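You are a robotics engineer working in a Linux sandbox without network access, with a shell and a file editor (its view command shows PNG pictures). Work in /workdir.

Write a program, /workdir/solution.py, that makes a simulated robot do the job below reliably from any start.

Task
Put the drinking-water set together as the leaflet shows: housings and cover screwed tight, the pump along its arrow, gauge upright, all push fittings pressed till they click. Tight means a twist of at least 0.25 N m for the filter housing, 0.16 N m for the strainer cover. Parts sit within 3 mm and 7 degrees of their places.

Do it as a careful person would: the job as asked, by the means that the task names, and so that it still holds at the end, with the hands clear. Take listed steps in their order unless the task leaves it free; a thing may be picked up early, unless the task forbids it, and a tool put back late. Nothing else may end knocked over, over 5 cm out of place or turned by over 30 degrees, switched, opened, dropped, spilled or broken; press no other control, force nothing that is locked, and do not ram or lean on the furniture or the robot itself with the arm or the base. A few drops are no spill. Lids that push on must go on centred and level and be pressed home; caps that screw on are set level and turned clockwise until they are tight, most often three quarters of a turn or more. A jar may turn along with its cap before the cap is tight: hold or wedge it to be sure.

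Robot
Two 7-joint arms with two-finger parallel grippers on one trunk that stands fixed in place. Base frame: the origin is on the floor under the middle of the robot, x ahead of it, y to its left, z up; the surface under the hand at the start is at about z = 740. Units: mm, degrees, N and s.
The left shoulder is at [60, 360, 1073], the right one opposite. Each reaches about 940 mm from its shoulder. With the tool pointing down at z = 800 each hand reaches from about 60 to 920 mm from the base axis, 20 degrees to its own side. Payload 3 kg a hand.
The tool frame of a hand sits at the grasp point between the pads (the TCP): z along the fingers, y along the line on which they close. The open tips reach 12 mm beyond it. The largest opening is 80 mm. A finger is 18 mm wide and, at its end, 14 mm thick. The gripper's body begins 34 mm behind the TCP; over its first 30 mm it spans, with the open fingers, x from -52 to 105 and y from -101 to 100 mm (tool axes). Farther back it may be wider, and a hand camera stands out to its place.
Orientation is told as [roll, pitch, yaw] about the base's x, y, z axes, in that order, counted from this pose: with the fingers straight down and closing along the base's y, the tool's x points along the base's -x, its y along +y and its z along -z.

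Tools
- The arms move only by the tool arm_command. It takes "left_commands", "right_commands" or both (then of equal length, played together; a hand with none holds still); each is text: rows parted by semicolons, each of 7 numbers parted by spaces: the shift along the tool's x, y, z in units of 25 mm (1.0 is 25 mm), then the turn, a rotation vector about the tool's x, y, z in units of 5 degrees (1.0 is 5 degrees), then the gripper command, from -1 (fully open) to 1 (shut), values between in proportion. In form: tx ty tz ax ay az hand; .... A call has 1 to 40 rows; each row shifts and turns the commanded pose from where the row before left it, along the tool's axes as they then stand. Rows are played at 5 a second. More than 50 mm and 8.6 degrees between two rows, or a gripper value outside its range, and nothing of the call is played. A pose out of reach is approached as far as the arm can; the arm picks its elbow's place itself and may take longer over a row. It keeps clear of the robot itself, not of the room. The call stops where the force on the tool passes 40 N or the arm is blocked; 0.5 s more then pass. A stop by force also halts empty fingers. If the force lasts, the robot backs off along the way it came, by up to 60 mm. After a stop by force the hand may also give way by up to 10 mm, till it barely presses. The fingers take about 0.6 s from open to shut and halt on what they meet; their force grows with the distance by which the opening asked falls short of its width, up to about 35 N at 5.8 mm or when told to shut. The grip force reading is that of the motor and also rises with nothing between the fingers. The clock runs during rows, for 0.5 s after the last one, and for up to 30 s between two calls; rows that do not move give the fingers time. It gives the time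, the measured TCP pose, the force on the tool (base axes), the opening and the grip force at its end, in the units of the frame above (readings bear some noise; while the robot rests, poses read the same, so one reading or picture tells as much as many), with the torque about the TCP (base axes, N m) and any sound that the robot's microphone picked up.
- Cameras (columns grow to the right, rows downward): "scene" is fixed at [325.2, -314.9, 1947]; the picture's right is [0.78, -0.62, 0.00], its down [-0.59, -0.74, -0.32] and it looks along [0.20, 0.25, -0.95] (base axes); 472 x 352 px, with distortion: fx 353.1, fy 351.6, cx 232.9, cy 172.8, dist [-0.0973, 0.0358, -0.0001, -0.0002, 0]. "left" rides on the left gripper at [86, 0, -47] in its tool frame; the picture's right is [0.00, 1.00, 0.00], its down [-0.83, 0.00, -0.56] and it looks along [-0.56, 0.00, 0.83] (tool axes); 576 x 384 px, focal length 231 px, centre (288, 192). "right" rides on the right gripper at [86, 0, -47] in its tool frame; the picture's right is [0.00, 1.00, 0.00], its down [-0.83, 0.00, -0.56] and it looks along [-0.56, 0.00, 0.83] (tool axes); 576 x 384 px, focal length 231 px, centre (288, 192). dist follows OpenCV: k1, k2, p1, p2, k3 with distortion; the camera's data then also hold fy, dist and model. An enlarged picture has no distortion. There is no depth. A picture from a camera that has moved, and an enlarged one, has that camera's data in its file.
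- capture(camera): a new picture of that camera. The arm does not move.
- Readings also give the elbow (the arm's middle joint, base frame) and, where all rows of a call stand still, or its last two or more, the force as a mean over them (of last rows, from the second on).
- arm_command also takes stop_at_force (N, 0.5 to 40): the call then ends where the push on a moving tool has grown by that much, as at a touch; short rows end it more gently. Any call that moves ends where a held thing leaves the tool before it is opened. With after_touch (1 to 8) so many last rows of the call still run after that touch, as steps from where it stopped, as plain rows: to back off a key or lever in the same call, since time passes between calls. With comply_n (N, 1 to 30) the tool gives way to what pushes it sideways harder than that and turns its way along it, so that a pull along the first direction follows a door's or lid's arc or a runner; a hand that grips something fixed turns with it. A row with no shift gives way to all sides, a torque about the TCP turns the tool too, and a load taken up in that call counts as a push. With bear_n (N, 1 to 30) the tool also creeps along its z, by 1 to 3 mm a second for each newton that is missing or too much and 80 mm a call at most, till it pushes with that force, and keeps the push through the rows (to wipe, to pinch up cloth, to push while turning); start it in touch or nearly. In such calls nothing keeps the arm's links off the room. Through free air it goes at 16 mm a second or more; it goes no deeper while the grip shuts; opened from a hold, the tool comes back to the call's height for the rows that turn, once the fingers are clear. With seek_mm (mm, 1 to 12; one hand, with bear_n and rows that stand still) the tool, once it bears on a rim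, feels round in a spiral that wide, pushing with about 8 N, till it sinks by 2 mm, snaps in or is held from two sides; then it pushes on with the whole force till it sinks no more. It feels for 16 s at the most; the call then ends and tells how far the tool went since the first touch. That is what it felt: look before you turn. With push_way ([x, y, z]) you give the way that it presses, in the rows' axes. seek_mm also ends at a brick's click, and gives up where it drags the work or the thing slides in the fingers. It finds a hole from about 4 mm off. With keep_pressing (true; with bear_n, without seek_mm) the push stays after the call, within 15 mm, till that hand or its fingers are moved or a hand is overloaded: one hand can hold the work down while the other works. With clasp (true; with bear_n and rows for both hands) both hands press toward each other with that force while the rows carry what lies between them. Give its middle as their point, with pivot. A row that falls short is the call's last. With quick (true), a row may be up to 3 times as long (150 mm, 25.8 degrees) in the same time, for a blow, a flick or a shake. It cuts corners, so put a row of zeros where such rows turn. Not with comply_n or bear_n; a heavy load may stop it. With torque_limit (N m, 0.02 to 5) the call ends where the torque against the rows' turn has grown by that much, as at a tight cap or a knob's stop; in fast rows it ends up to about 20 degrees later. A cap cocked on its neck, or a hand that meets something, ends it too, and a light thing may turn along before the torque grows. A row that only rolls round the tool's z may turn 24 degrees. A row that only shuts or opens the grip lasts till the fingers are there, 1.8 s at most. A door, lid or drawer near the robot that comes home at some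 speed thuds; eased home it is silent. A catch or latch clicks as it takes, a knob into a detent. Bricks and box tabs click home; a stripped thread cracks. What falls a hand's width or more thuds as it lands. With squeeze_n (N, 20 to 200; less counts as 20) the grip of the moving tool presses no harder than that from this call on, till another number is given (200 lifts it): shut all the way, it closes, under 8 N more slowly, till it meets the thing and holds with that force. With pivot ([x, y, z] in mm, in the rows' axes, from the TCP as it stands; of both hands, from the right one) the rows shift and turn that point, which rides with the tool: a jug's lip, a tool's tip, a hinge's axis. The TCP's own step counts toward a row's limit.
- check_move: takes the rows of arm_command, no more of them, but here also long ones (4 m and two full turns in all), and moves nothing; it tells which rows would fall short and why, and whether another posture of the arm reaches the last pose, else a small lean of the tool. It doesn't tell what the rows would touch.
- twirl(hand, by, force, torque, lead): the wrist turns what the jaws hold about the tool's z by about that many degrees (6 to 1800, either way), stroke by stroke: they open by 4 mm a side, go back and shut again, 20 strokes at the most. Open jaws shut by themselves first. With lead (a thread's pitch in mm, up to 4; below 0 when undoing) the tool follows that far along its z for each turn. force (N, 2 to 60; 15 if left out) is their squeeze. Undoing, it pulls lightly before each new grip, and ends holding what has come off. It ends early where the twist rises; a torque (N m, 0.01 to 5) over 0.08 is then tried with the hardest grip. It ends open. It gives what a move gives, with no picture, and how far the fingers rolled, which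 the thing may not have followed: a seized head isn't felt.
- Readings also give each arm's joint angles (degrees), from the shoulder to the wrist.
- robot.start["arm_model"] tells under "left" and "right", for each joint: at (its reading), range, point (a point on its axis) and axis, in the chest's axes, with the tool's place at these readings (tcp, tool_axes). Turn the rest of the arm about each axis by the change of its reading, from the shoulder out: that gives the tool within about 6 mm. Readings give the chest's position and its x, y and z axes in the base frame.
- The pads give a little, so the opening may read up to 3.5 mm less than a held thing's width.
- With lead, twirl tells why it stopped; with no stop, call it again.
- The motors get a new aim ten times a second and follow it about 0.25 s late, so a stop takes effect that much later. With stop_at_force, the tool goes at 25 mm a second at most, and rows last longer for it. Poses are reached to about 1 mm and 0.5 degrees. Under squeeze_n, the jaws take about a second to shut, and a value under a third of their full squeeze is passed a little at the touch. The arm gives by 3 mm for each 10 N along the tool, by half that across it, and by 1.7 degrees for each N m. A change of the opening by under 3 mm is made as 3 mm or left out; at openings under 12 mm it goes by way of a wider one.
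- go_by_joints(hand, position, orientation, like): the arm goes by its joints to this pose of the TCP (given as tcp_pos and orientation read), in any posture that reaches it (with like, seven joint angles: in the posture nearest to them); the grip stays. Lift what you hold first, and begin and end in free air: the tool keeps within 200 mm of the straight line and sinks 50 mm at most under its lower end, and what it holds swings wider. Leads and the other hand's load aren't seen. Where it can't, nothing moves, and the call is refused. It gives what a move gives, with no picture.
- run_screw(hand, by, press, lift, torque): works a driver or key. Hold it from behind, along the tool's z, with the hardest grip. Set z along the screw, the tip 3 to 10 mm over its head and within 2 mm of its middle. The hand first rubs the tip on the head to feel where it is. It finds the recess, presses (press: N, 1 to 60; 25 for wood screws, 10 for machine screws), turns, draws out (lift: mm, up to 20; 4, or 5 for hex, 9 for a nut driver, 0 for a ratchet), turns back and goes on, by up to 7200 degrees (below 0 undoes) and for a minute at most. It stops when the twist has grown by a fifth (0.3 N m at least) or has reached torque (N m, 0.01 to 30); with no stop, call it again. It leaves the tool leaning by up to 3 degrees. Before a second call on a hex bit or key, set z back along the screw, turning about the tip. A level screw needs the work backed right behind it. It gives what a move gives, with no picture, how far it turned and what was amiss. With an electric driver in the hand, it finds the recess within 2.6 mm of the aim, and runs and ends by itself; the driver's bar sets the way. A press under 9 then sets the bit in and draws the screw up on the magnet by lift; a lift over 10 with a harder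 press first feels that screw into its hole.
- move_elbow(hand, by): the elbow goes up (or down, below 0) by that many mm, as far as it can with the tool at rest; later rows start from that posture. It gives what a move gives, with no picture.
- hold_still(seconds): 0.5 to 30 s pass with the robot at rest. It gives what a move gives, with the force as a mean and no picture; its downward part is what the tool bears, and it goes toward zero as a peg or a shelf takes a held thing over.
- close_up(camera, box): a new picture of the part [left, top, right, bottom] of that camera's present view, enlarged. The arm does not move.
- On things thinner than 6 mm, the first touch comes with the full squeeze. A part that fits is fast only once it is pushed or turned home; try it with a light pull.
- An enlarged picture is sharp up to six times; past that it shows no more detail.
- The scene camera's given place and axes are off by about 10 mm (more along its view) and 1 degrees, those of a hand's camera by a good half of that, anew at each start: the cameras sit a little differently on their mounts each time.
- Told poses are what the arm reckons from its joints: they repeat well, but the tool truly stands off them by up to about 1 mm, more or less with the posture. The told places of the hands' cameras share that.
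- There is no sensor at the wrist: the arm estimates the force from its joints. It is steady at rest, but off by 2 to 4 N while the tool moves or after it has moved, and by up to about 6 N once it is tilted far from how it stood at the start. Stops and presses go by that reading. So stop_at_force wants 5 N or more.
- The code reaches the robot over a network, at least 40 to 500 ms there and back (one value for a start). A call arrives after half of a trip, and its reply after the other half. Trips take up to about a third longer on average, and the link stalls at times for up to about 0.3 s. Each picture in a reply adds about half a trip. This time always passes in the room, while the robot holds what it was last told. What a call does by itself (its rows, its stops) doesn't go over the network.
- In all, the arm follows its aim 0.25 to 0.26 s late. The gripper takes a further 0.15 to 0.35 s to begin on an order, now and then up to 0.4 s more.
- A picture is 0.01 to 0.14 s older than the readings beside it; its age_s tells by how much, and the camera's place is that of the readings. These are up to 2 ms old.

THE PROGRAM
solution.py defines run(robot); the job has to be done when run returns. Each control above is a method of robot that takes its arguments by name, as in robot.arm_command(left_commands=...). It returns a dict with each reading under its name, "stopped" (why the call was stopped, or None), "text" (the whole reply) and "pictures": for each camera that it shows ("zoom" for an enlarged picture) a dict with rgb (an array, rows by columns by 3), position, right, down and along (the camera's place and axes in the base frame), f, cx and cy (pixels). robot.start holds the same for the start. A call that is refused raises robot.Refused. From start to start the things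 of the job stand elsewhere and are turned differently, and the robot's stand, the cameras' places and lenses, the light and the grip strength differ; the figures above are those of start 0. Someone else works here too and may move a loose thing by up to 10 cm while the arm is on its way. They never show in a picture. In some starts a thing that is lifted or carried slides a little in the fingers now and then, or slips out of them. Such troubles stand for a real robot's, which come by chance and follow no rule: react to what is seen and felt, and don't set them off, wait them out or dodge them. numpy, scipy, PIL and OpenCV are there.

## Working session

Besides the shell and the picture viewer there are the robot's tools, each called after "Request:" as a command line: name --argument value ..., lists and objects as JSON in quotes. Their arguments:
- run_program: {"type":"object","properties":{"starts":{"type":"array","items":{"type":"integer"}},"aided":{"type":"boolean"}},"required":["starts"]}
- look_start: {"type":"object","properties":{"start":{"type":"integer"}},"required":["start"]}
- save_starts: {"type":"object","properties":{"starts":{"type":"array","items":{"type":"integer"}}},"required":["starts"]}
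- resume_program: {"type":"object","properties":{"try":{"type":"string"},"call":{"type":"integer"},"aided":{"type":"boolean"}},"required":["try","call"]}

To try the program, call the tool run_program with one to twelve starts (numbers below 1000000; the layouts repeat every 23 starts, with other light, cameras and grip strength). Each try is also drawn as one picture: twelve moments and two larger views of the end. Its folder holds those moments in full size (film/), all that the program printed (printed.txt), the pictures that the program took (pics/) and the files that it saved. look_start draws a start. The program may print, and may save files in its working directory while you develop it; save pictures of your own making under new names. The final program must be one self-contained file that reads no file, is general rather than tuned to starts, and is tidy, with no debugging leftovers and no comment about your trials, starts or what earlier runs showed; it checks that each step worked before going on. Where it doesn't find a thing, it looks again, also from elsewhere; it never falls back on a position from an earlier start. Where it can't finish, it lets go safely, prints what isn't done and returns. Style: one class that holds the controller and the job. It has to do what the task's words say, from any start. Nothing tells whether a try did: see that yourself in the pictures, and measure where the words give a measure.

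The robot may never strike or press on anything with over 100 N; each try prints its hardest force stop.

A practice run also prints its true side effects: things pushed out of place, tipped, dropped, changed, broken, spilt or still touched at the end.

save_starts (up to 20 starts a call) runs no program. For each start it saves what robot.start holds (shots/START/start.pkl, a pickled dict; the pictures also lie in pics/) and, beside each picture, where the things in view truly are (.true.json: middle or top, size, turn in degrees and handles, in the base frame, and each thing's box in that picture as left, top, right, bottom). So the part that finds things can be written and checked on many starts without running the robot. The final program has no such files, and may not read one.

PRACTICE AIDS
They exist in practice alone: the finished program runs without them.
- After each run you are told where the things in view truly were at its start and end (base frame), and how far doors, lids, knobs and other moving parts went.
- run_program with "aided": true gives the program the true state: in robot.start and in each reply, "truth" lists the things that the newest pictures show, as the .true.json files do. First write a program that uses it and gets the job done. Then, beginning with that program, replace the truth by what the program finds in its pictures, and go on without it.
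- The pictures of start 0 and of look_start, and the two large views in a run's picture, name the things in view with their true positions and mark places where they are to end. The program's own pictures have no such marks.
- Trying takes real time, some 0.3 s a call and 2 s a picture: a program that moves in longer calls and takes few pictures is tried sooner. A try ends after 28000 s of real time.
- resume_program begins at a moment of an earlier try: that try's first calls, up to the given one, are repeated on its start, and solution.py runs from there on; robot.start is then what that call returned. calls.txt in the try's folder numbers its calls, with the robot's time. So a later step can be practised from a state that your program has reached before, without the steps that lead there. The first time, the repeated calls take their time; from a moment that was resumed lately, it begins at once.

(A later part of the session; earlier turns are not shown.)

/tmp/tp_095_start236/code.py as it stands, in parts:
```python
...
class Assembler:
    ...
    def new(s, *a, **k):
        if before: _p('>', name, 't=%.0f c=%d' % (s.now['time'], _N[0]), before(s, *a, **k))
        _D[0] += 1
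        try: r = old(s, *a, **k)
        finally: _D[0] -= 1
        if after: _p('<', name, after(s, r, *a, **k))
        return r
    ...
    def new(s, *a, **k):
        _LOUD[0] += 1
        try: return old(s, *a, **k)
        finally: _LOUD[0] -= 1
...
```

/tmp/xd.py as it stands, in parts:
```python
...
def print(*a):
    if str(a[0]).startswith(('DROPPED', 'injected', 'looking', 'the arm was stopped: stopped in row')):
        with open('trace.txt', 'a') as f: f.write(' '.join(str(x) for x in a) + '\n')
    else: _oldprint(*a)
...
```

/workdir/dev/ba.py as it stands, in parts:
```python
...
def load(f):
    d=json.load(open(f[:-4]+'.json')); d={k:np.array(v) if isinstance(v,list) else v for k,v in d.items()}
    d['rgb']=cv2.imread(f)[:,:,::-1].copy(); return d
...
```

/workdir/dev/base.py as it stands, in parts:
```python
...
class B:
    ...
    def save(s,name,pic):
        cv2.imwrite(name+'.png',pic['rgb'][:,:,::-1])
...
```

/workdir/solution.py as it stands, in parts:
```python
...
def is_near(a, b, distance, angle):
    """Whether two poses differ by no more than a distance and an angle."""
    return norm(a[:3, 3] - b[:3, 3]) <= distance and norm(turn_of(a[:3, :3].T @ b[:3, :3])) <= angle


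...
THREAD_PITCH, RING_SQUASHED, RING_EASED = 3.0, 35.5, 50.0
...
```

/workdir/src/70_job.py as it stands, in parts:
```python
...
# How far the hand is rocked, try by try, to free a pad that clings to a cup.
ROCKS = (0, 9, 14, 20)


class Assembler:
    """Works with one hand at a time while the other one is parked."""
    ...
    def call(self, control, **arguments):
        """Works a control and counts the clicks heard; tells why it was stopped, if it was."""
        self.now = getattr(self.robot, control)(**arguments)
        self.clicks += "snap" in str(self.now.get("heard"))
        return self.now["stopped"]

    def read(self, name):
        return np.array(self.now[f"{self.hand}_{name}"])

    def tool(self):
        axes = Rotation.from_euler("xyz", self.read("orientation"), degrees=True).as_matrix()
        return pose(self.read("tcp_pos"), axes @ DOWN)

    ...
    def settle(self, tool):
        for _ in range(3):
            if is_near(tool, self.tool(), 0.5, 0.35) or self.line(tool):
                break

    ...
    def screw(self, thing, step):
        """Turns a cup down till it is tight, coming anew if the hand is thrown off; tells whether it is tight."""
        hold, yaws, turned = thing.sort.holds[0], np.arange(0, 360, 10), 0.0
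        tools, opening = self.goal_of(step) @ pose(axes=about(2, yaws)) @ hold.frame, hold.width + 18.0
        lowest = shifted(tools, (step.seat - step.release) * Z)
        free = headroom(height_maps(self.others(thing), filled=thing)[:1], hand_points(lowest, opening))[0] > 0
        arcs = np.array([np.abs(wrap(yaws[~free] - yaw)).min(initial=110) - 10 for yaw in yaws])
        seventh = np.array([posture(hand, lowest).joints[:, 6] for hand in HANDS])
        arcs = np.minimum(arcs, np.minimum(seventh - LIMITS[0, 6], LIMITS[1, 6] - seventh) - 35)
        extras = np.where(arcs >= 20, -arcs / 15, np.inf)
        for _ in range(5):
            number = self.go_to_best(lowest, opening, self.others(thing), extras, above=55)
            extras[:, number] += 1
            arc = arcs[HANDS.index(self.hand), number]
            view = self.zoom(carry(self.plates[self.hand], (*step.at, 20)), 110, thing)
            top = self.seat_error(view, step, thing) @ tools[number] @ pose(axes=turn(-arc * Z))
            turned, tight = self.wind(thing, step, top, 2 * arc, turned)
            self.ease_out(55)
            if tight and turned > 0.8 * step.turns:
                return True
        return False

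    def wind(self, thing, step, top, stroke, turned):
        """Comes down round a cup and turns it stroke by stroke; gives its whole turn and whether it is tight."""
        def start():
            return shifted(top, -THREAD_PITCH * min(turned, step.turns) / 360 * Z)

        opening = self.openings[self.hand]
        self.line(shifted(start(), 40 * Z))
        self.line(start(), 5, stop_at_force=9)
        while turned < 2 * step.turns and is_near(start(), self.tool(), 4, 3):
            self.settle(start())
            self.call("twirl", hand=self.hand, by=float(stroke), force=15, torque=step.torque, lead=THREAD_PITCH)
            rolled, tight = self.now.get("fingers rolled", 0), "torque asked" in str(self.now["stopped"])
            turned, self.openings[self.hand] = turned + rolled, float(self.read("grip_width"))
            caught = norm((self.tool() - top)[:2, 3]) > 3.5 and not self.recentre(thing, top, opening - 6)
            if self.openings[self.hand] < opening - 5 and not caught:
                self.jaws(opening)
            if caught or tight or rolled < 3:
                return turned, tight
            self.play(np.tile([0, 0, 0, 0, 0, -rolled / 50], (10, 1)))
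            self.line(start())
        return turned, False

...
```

```bash
cd /workdir && python3 - <<'EOF'
p='src/70_job.py'
s=open(p).read()
def sub(old,new):
    global s
    assert s.count(old)==1, old
    s=s.replace(old,new)
sub('''        """Comes down round a cup and turns it stroke by stroke; gives its whole turn and whether it is tight."""
        def start():''','''        """Comes down round a cup and turns it stroke by stroke; gives its whole turn and whether it is tight.

        Past the thread's length the jaws squeeze harder, so that they can't slide round a tight cup unnoticed.
        """
        def start():''')
sub('''        while turned < 2 * step.turns and is_near(start(), self.tool(), 4, 3):
            self.settle(start())
            self.call("twirl", hand=self.hand, by=float(stroke), force=15, torque=step.torque, lead=THREAD_PITCH)
''','''        while turned < OVERTURN * step.turns and is_near(start(), self.tool(), 4, 3):
            self.settle(start())
            force = 15 if turned < step.turns + 90 else 30
            self.call("twirl", hand=self.hand, by=float(stroke), force=force, torque=step.torque, lead=THREAD_PITCH)
''')
sub('''            if tight and turned > 0.8 * step.turns:
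                return True
        return False
''','''            if turned >= (0.8 if tight else OVERTURN) * step.turns:
                return tight
        return False
''')
sub('''ROCKS = (0, 9, 14, 20)
''','''ROCKS = (0, 9, 14, 20)
# A cup that isn't tight after this many lengths of its thread is turned no further.
OVERTURN = 2.5
''')
open(p,'w').write(s)
EOF
cat src/*.py > solution.py && python3 -m py_compile solution.py && awk 'length>120' solution.py | wc -l; python3 - <<'EOF'
import pickle,numpy as np
o=pickle.load(open('/tmp/twirls.pkl','rb'))
for f in list(o)[1:5]:
    print(f,[ (s[5],s[4],s[7]) for s in o[f] if s[1]<.4])
EOF
python3 - <<'EOF'
from PIL import Image, ImageDraw
import glob,os
d='/workdir/runs/099_start257/pics/'
fs=sorted(glob.glob(d+'*.png'),key=lambda f:int(os.path.basename(f).split('_')[0]))
print([os.path.basename(f) for f in fs[-56:]])
EOF
tail -130 runs/099_start257/calls.txt | awk '{printf "%s:%s:%s ", $1,$2,substr($4,1,5)} END {print ""}' | fold -w 200
```

```text
0
runs/091_start209/rec.pkl [(7.2, 1, 60.5), (7.4, 1, 60.5), (7.2, 1, 58.9), (7.3, 1, 60.5), (7.5, 1, 60.5), (7.2, 1, 58.9), (7.2, 1, 60.5), (7.2, 1, 60.5), (7.2, 1, 59.9), (7.2, 1, 60.5), (7.2, 1, 60.2), (7.2, 1, 59.9), (7.1, 1, 60.5), (7.1, 1, 60.2), (7.5, 1, 59.9), (7.1, 1, 60.5), (7.2, 1, 60.2), (7.4, 1, 59.7), (15.1, 2, 59.9)]
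runs/091_start210/rec.pkl [(7.1, 1, 60.4), (7.6, 1, 59.8), (7.2, 1, 60.6), (7.4, 1, 60.3), (7.5, 1, 60.4), (7.4, 1, 60.4), (7.1, 1, 60.4), (7.4, 1, 59.8), (7.4, 1, 60.6), (7.4, 1, 60.3), (7.2, 1, 60.1), (7.4, 1, 60.6), (7.4, 1, 60.4), (7.4, 1, 59.8), (7.4, 1, 60.6), (7.1, 1, 60.3), (7.4, 1, 60.0), (8.1, 1, 60.8), (14.8, 2, 60.0)]
runs/091_start211/rec.pkl [(7.3, 1, 60.1), (7.3, 1, 60.7), (7.3, 1, 60.5), (7.6, 1, 60.3), (7.3, 1, 60.5), (7.4, 1, 60.5), (7.0, 1, 60.3), (7.3, 1, 60.7), (8.2, 1, 60.5), (7.3, 1, 60.1), (7.3, 1, 60.7), (7.3, 1, 60.5), (7.3, 1, 59.8), (7.4, 1, 60.3), (7.4, 1, 60.9), (7.1, 1, 60.1), (7.4, 1, 60.7), (7.1, 1, 60.7), (13.9, 2, 59.8)]
runs/091_start212/rec.pkl [(7.0, 1, 60.1), (6.9, 1, 60.8), (7.3, 1, 60.5), (6.9, 1, 59.8), (6.9, 1, 60.8), (7.0, 1, 60.8), (7.2, 1, 60.1), (7.0, 1, 60.5), (7.0, 1, 60.8), (7.2, 1, 59.8), (6.9, 1, 60.8), (7.2, 1, 60.8), (7.5, 1, 60.1), (7.0, 1, 60.8), (7.3, 1, 60.8), (7.2, 1, 59.8), (7.3, 1, 60.5), (16.7, 2, 60.1)]
['627_zoom.png', '642_zoom.png', '646_zoom.png', '652_zoom.png', '656_zoom.png', '667_zoom.png', '681_zoom.png', '691_zoom.png', '701_zoom.png', '707_zoom.png', '719_zoom.png', '730_zoom.png', '742_right.png', '744_right.png', '746_right.png', '749_right.png', '751_right.png', '753_right.png', '755_right.png', '757_right.png', '760_right.png', '762_right.png', '764_right.png', '768_left.png', '770_left.png', '772_left.png', '774_left.png', '776_left.png', '778_left.png', '780_left.png', '783_right.png', '785_right.png', '787_right.png', '789_right.png', '791_right.png', '794_right.png', '796_right.png', '798_right.png', '800_right.png', '802_right.png', '804_right.png', '806_right.png', '808_right.png', '810_right.png', '812_right.png', '814_right.png', '817_left.png', '819_left.png', '821_left.png', '823_left.png',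 '825_left.png', '827_left.png', '829_left.png', '831_left.png', '833_left.png', '835_left.png']
650:1244.1:go_by 651:1246.4:arm_c 652:1246.6:close 653:1247.6:arm_c 654:1248.6:arm_c 655:1249.5:arm_c 656:1251.8:arm_c 657:1254.1:arm_c 658:1256.2:arm_c 659:1257.6:arm_c 660:1259.3:arm_c 661:1262.1:go
_by 662:1265.4:arm_c 663:1265.5:close 664:1266.8:arm_c 665:1267.6:arm_c 666:1268.5:arm_c 667:1269.4:arm_c 668:1271.7:arm_c 669:1273.7:arm_c 670:1275.2:arm_c 671:1277.7:arm_c 672:1282.4:go_by 673:1285.
7:arm_c 674:1285.9:close 675:1287.6:arm_c 676:1289.8:arm_c 677:1291.0:arm_c 678:1292.1:arm_c 679:1293.2:arm_c 680:1294.5:arm_c 681:1296.3:arm_c 682:1298.2:arm_c 683:1300.6:go_by 684:1303.0:go_by 685:1
304.7:arm_c 686:1304.8:captu 687:1307.5:go_by 688:1307.6:captu 689:1309.6:go_by 690:1309.7:captu 691:1312.5:go_by 692:1314.2:arm_c 693:1314.4:captu 694:1317.7:go_by 695:1317.9:captu 696:1320.6:go_by 6
97:1320.8:captu 698:1323.6:go_by 699:1323.8:captu 700:1328.2:go_by 701:1328.4:captu 702:1330.3:go_by 703:1330.5:captu 704:1335.2:go_by 705:1335.4:captu 706:1337.6:go_by 707:1337.8:captu 708:1341.7:go_
by 709:1343.2:arm_c 710:1345.7:go_by 711:1345.8:captu 712:1349.0:go_by 713:1349.1:captu 714:1352.3:go_by 715:1352.4:captu 716:1356.2:go_by 717:1356.4:captu 718:1359.2:go_by 719:1359.4:captu 720:1363.7
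:go_by 721:1363.9:captu 722:1365.8:go_by 723:1366.0:captu 724:1371.0:go_by 725:1373.3:go_by 726:1373.5:captu 727:1376.2:go_by 728:1376.3:captu 729:1380.4:go_by 730:1380.6:captu 731:1383.3:go_by 732:13
83.4:captu 733:1388.2:go_by 734:1388.4:captu 735:1421.5:go_by 736:1421.7:captu 737:1424.5:go_by 738:1424.6:captu 739:1426.9:go_by 740:1427.1:captu 741:1429.2:go_by 742:1429.3:captu 743:1432.3:go_by 74
4:1432.5:captu 745:1435.4:go_by 746:1435.6:captu 747:1438.4:go_by 748:1438.6:captu 749:1443.0:go_by 750:1443.2:captu 751:1445.1:go_by 752:1445.3:captu 753:1449.2:go_by 754:1449.5:captu 755:1452.8:go_b
y 756:1453.0:captu 757:1456.5:go_by 758:1459.0:go_by 759:1459.1:captu 760:1462.3:go_by 761:1462.5:captu 762:1465.7:go_by 763:1465.9:captu 764:1469.7:go_by 765:1469.8:captu 766:1472.6:go_by 767:1472.8:
captu 768:1477.1:go_by 769:1477.2:captu 770:1479.2:go_by 771:1479.4:captu 772:1481.7:go_by 773:1481.9:captu 774:1487.1:go_by 775:1487.3:captu 776:1490.8:go_by 777:1491.0:captu 778:1523.2:arm_c 779:152
6.2:go_by 
```

```bash
cd /workdir && python3 - <<'EOF'
from PIL import Image, ImageDraw
d='/workdir/runs/099_start257/pics/'
names=['730_zoom','742_right','744_right','746_right','749_right','751_right']
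W=Image.new('RGB',(3*576,2*384))
for i,n in enumerate(names):
    im=Image.open(d+n+'.png').convert('RGB').resize((576,384)); ImageDraw.Draw(im).text((4,4),n,fill='yellow'); W.paste(im,((i%3)*576,(i//3)*384))
W.save('/tmp/m.png')
EOF
sed -n 145,400p src/70_job.py
```

```text
    # ------------------------------------------------------------ looking

    def view_of(self, picture):
        view = make_view(picture, self.mounts[self.hand])
        view.blockers = [(finger_solids(self.read("grip_width"), 1.5), self.tool())]
        return view

    def look(self):
        return self.view_of(self.robot.capture(camera=self.hand)["pictures"][self.hand])

    def zoom(self, point, reach, thing=None):
        """An enlarged view round a point, in which all other things count as hiding what lies behind them."""
        camera = self.tool() @ CAMERA @ self.mounts[self.hand]
        half = np.clip(FOCAL * reach / norm(point - camera[:3, 3]), 32, PICTURE[1] / 2) * PICTURE / PICTURE[1]
        centre = np.clip(pixels(Record(camera=camera, f=FOCAL, centre=PICTURE / 2), point), half, PICTURE - half)
        box = [int(value) for value in np.r_[centre - half, centre + half]]
        view = self.view_of(self.robot.close_up(camera=self.hand, box=box)["pictures"]["zoom"])
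        view.blockers += blockers_of(other for other in self.others(thing) if norm(other.frame[:3, 3] - point) < 300)
        return view

    def measure(self, thing, spread, strictness=1.0):
        """Takes a close look at a resting thing and corrects its pose; tells whether it was there."""
        sort = thing.sort
        view = self.zoom(middle_of(thing), 1.25 * sort.shape.reach + 10, thing)
        fits = fit_twins([view], sort, thing.frame, spread)
        lead = thing.lead + fits[0].score - fits[-1].score
        fit = fits[0] if lead >= 0 else fits[-1]
        if sort is GAUGE:
            fit = fit_part([view], sort, face_label(view, fit.frame), spread)
        seen = fit.score > sort.plain * strictness
        if seen:
            thing.frame, thing.lead = self.surfaced(sort, fit.frame), min(abs(lead), 0.1)
        return seen

    def seat_error(self, view, step, thing):
        """The motion from where a step's place is taken to be to where this hand sees it, behind a thing."""
        blockers = [blocker for blocker in view.blockers if blocker[0] is not BASE.solids] + blockers_of([thing])
        plate = self.plates[self.hand]
        fit = fit_pose([altered(view, blockers=blockers)], PLATE, plate, (1.2, 1.2, 0.6, 0.05, 0.05, 0.1),
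                       pivot=carry(plate, (*step.at, 20)), spans=(4, 2, 1.5), contrast=7.0, guesses=100)
        return (fit.frame if fit.score > 0.3 else plate) @ inverse(self.plates["right"])

    def overview(self, hand, middle):
        """Views of one side of the table, and of the plate from round about."""
        side, y, views = SIDES[hand], middle[1], []
        sights = [((500, y - 20 * side, TABLE), 10, 8, 390), ((500, y - 380 * side, TABLE), 0, 5, 420),
                  ((800, y - 380 * side, TABLE), 0, 32, 470), ((820, y - 80 * side, TABLE), 12, 30, 440),
                  (middle, -20, 48, 260), (middle, 70, 40, 270), (middle, 130, 20, 290)]
        self.use(hand)
        for point, bearing, slant, distance in sights:
            wanted = np.array([bearing * side, slant, distance])
            easiest = (wanted[0] + wrap(heading(point - SHOULDERS[hand]) - wanted[0]), 52, distance + 150)
            tools = np.array([looking(point, *way) for way in np.linspace(wanted, easiest, 7)])
            possible = self.can_reach(tools, 80, self.others())
            if possible.any() and self.get_to(tools[possible.argmax()], 80.0):
                views.append(self.look())
        return views

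    def look_round(self, point, count=2):
        """Views of a point from different sides."""
        ways = np.array(list(product(range(0, 360, 30), (10, 25, 40, 52), (260, 360, 500))), float)
        tools, views = np.array([looking(point, *way) for way in ways]), []
        target = Record(camera=pose(np.append(point[:2], TABLE + 12)), blockers=blockers_of(self.others()))
        extras = ways[:, 1] / 30 + ways[:, 2] / 100 + 4 * blocked(target, (tools @ CAMERA)[:, :3, 3])
        for _ in range(count):
            number = self.go_to_best(tools, 80.0, self.others(), extras)
            extras = extras + 3 * ramp(np.abs(wrap(ways[:, 0] - ways[number, 0])), 90, 0)
            views.append(self.look())
        return views

    def prepare(self, views, thing=None, askew=False):
        """Sorts the pixels of views by colour, leaving out the known things but for those that a thing may lie on."""
        bearers = BEARERS if askew else [RACK.name] if thing and thing.sort is RING else []
        fixtures = [other for other in self.others(thing) if other.sort.name in FIXTURES]
        for view in views:
            view.blockers[1:] = blockers_of(fixtures)
            paint(view, self.bench)
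        for other in self.others(thing):
            if other.sort.name not in bearers:
                set_aside(views, other.sort.solids, other.frame)
        return views

    def locate_plate(self):
        """The plate's rough pose."""
        for point in ((560, -60, TABLE), (640, -200, TABLE), (640, 100, TABLE)):
            self.go(looking(point, 10, 10, 400))
            view = self.look()
            found = fit_plate(view, find_plate(view))
            if found:
                return pose(np.append(found.frame[:2, 3], PLATE_TOP), turn(heading(found.frame[:3, 0]) * Z))
        raise RuntimeError("the base plate wasn't found")

    def gauge_camera(self, hand, plate):
        """Measures the plate and how this hand's camera sits on its mount; gives its views of the table."""
        views = self.overview(hand, plate[:3, 3])
        gauged = calibrate(views, plate)
        if gauged is None:
            raise RuntimeError("the base plate can't be measured")
        self.mounts[hand], self.plates[hand] = gauged.mount, gauged.plate
        return [altered(view, camera=view.told @ gauged.mount) for view in views[:4]]

    def survey(self):
        """Finds the plate, gauges both cameras on it and finds everything else."""
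        for hand in HANDS:
            self.use(hand)
        plate = self.locate_plate()
        views = self.gauge_camera("right", plate) + self.gauge_camera("left", plate)
        self.bench = plate[:2, 3] + np.array([(-410, -675), (420, 675)])
        self.note(BASE, self.plates["right"])
        self.note(LEAFLET, find_leaflet(self.prepare(views), plate).frame)
        self.prepare(views)
        for sort in SEARCH_ORDER:
            hit = match(views, sort, sort.rests[:1 + sort.shape.clear], sort.level, self.bench)
            if hit and not hit.sure:
                views += self.prepare(self.look_round(hit.frame[:3, 3]))
            if not (hit and hit.sure):
                hit = match(views, sort, sort.rests, sort.level, self.bench)
            self.note(sort, hit.frame if hit and hit.sure else None)
            if hit and hit.sure:
                set_aside(views, sort.solids, hit.frame)
        for thing in self.others():
            if thing.loose:
                thing.frame = self.surfaced(thing.sort, thing.frame)
        self.floor = TABLE

    def note(self, sort, frame):
        """Begins the record of a thing.

        faint: it shows badly from close by; askew: it leans on something; lead: how much better it has fitted than
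        its reverse; stuck: how often in a row it has stayed behind; failed: tool poses from which it couldn't be
        taken; doubts: extra costs of its modes.
        """
        self.things.append(Record(sort=sort, frame=frame, lost=frame is None, loose=bool(sort.holds),
                                  faint=False, askew=False, lead=0.0, stuck=0, failed=[], doubts=Counter()))

    def best_match(self, views, thing, askew):
        """What speaks most for a thing that rests on the table or, with askew, leans somewhere near its last place."""
        sort, rests, levels, area = thing.sort, thing.sort.rests, {thing.sort.level, TABLE}, self.bench
        if askew:
            leans = [tilt * axis for tilt in (-45, -30, -15, 15, 30, 45) for axis in (Y, X)[:1 + (sort.spins < ROUND)]]
            rests = rests + [turn(lean) @ rest for lean in leans for rest in rests]
            levels, area = (TABLE, PLATE_TOP, PLATE_TOP + 15), thing.frame[:2, 3] + np.array([[-220], [220]])
        hits = (match(views, sort, rests, level, area, askew) for level in levels)
        return max(filter(None, hits), key=merit, default=None)

    def seek(self, thing):
        """Looks for a thing that isn't where it was: near by, all over the table, then on and against other things."""
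        print(f"looking for the {thing.sort.name}")
        hands = sorted(HANDS, key=lambda hand: thing.frame is None or norm(thing.frame[:3, 3] - SHOULDERS[hand]))
        thing.lost, self.floor, views, seen = True, TABLE + 115, [], []
        try:
            for stage in hands if thing.frame is None else ["near", *hands, "askew"]:
                askew = stage == "askew"
                if stage in hands:
                    views += self.prepare(self.overview(stage, self.plates[stage][:3, 3]), thing)
                else:
                    seen = [np.append(thing.frame[:2, 3], TABLE)]
                    views = self.prepare(self.look_round(seen[0], 2 + askew), thing, askew)
                hit = self.best_match(views, thing, askew)
                if hit and all(norm(hit.frame[:3, 3] - point) > 100 for point in seen):
                    seen.append(hit.frame[:3, 3])
                    views += self.prepare(self.look_round(seen[-1]), thing, askew)
                    hit = self.best_match(views, thing, askew)
                if hit and hit.sure:
                    self.note_found(thing, hit, views)
                    break
        finally:
            self.floor = TABLE

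    def note_found(self, thing, hit, views):
        """Notes a thing's new pose; where it is close to others, it is checked for leaning on them."""
        thing.frame = hit.frame
        if not hit.askew and headroom(height_maps(self.others(), floor=0)[2:3], body_points(thing)) < 0:
            leaning = self.best_match(self.prepare(views, thing, True), thing, True)
            if leaning and leaning.sure and merit(leaning) > merit(hit) + 0.2:
                hit = leaning
        thing.frame, thing.askew, thing.lost, thing.lead = self.surfaced(thing.sort, hit.frame), hit.askew, False, 0.0
        if thing.sort is GAUGE and thing.frame[2, 2] < 0.95:
            thing.sort = FALLEN_GAUGE

    def surfaced(self, sort, frame):
        """A measured pose, raised if it lies a little under the top of what bears it."""
        depth = -min(distance_to(other.sort.solids[:1], carry(inverse(other.frame) @ frame, sort.shape.hull)).min()
                     for other in self.others() if other.sort.name in BEARERS)
        return on_table(sort, shifted(frame, np.clip(depth, 0, 3) * Z))

    # ------------------------------------------------------------ deciding

    def goal_of(self, step, height=None):
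        """The pose of a step's part at a height over the plate; without one, where it is let go."""
        return self.plates["right"] @ pose((*step.at, step.release if height is None else height))

    def is_over(self, thing, step, distance):
        """Whether a thing was last seen about upright at or over a step's place."""
        if thing.frame is None:
            return False
        return thing.frame[2, 2] > 0.85 and norm((thing.frame - self.goal_of(step))[:2, 3]) < distance

    def built_before(self, step):
        """The parts that will stand on the plate by the time of a step."""
        return [Record(sort=earlier.sort, frame=self.goal_of(earlier, earlier.seat)) for earlier in STEPS[:step.number]]

    def leg_for(self, thing, step, others, lay=False):
        """The next carry of a thing toward a step's place; with lay, one that ends on the table."""
        start = pick_costs(others, thing)
        doubts = [thing.doubts[mode] for mode in range(len(start.costs))]
        starting = start.costs + doubts + np.repeat(self.change_costs(), len(start.holds))
        others = others + self.built_before(step) * lay
        leg = plan_leg(others, thing.sort, start.holds, starting, self.goal_of(step), lay)
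        return leg and altered(leg, thing=thing, step=step, tool=start.tools[leg.mode], act=self.bring)

    def move_for(self, thing, step, others, lay=False):
        """A carry for a thing, or else a push after which it can be taken."""
        leg = self.leg_for(thing, step, others, lay)
        if leg or np.isfinite(pick_cost(others, thing)) or hull_of(thing)[:, 2].min() > TABLE + 12:
            return leg
        push = plan_push(others, thing)
        return push and altered(push, thing=thing, last=False, act=self.shove)

    def pluck_for(self, thing, step, others, lay=False):
        """A lift of a thing out of a tight place, whatever is to be done with it next."""
        pluck = plan_pluck(others, thing)
        return pluck and altered(pluck, thing=thing, mode=None, last=False, act=self.pluck)

    def move_aside(self, plan, thing, step, lay):
        """A carry for a loose neighbour that, alone or with others, keeps a move for a thing from being planned."""
        def is_free_without(gone):
            rest = [other for other in self.others(thing) if not any(other is one for one in gone)]
            return plan(thing, step, rest, lay)

        places = np.array([thing.frame[:3, 3], self.goal_of(step)[:3, 3]])
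        loose = [other for other in self.others(thing) if other.loose]
        near = sorted(loose, key=lambda other: norm(other.frame[:3, 3] - places).min())[:4]
        if not is_free_without(near):
            return None
        in_the_way = [other for other in near if is_free_without([other])] or near
        legs = (self.leg_for(other, last_step(other.sort), self.others(other), lay=True) for other in in_the_way)
        return next(filter(None, legs), None)

    def next_move(self, things, step, lay=False):
        """The best next move for any of the like things, for a neighbour in their way, or out of a tight place."""
        for thing in things:
            if thing.stuck > 1 and (pluck := self.pluck_for(thing, step, self.others(thing))):
                return pluck
        legs = [self.leg_for(thing, step, self.others(thing), lay) for thing in things]
        if any(legs):
            return min(filter(None, legs), key=lambda leg: leg.cost)
        for plan, thing in product((self.leg_for, self.move_for, self.pluck_for), things):
            move = plan(thing, step, self.others(thing), lay) or self.move_aside(plan, thing, step, lay)
            if move:
                return move
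        return None

    # ------------------------------------------------------------ handling
```

View /tmp/m.png

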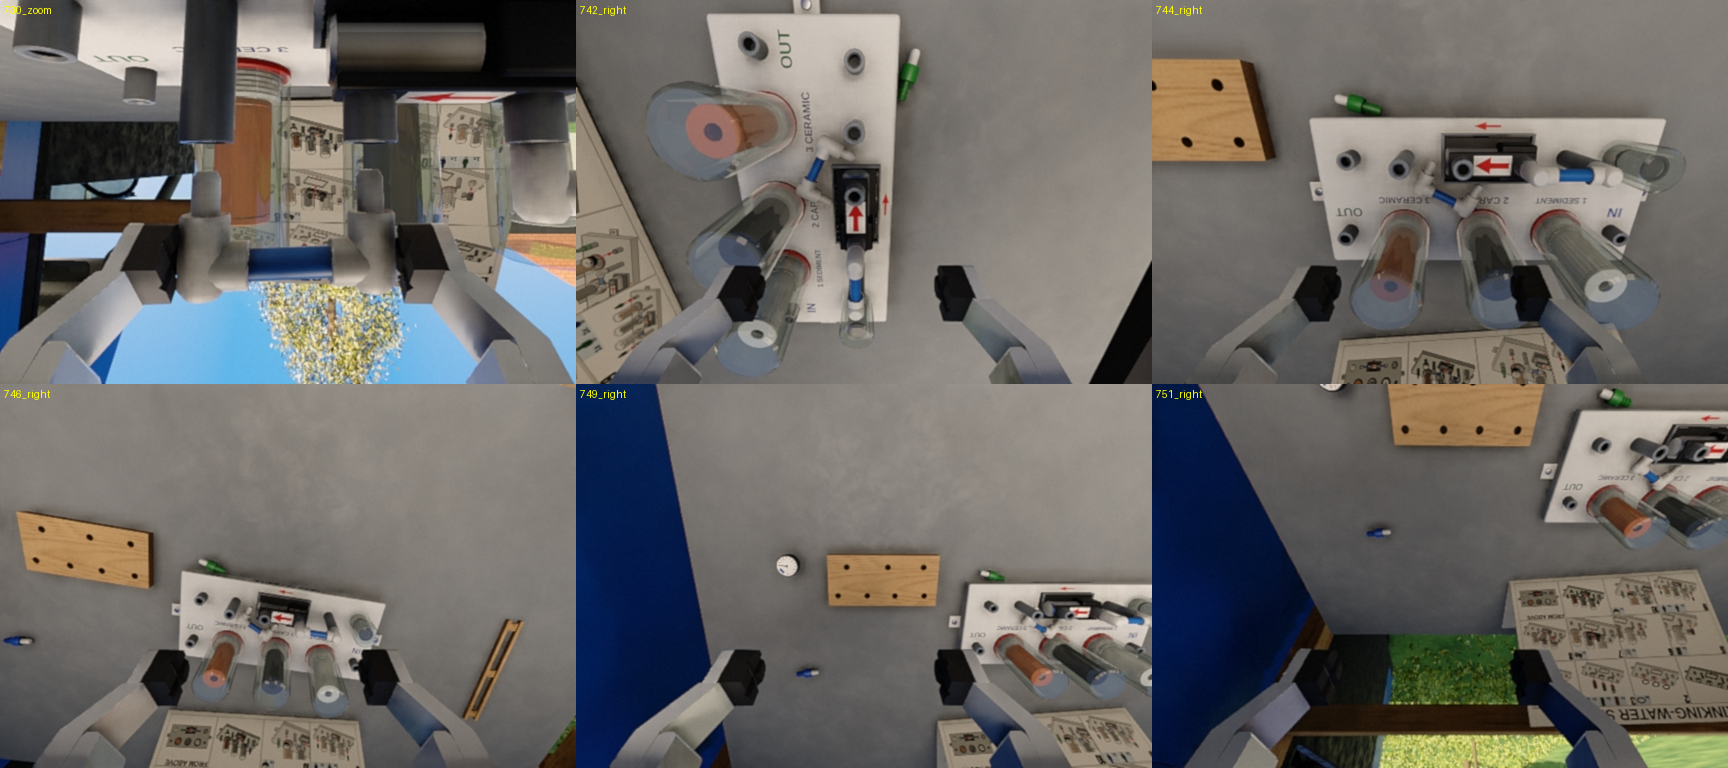

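```bash
cd /workdir && cat src/*.py | md5sum; md5sum solution.py; rm -rf dev/src_101 && cp -r src dev/src_101
```

```text
0328c4086548992bcf23dbd7a4582246  -
0328c4086548992bcf23dbd7a4582246  solution.py
```

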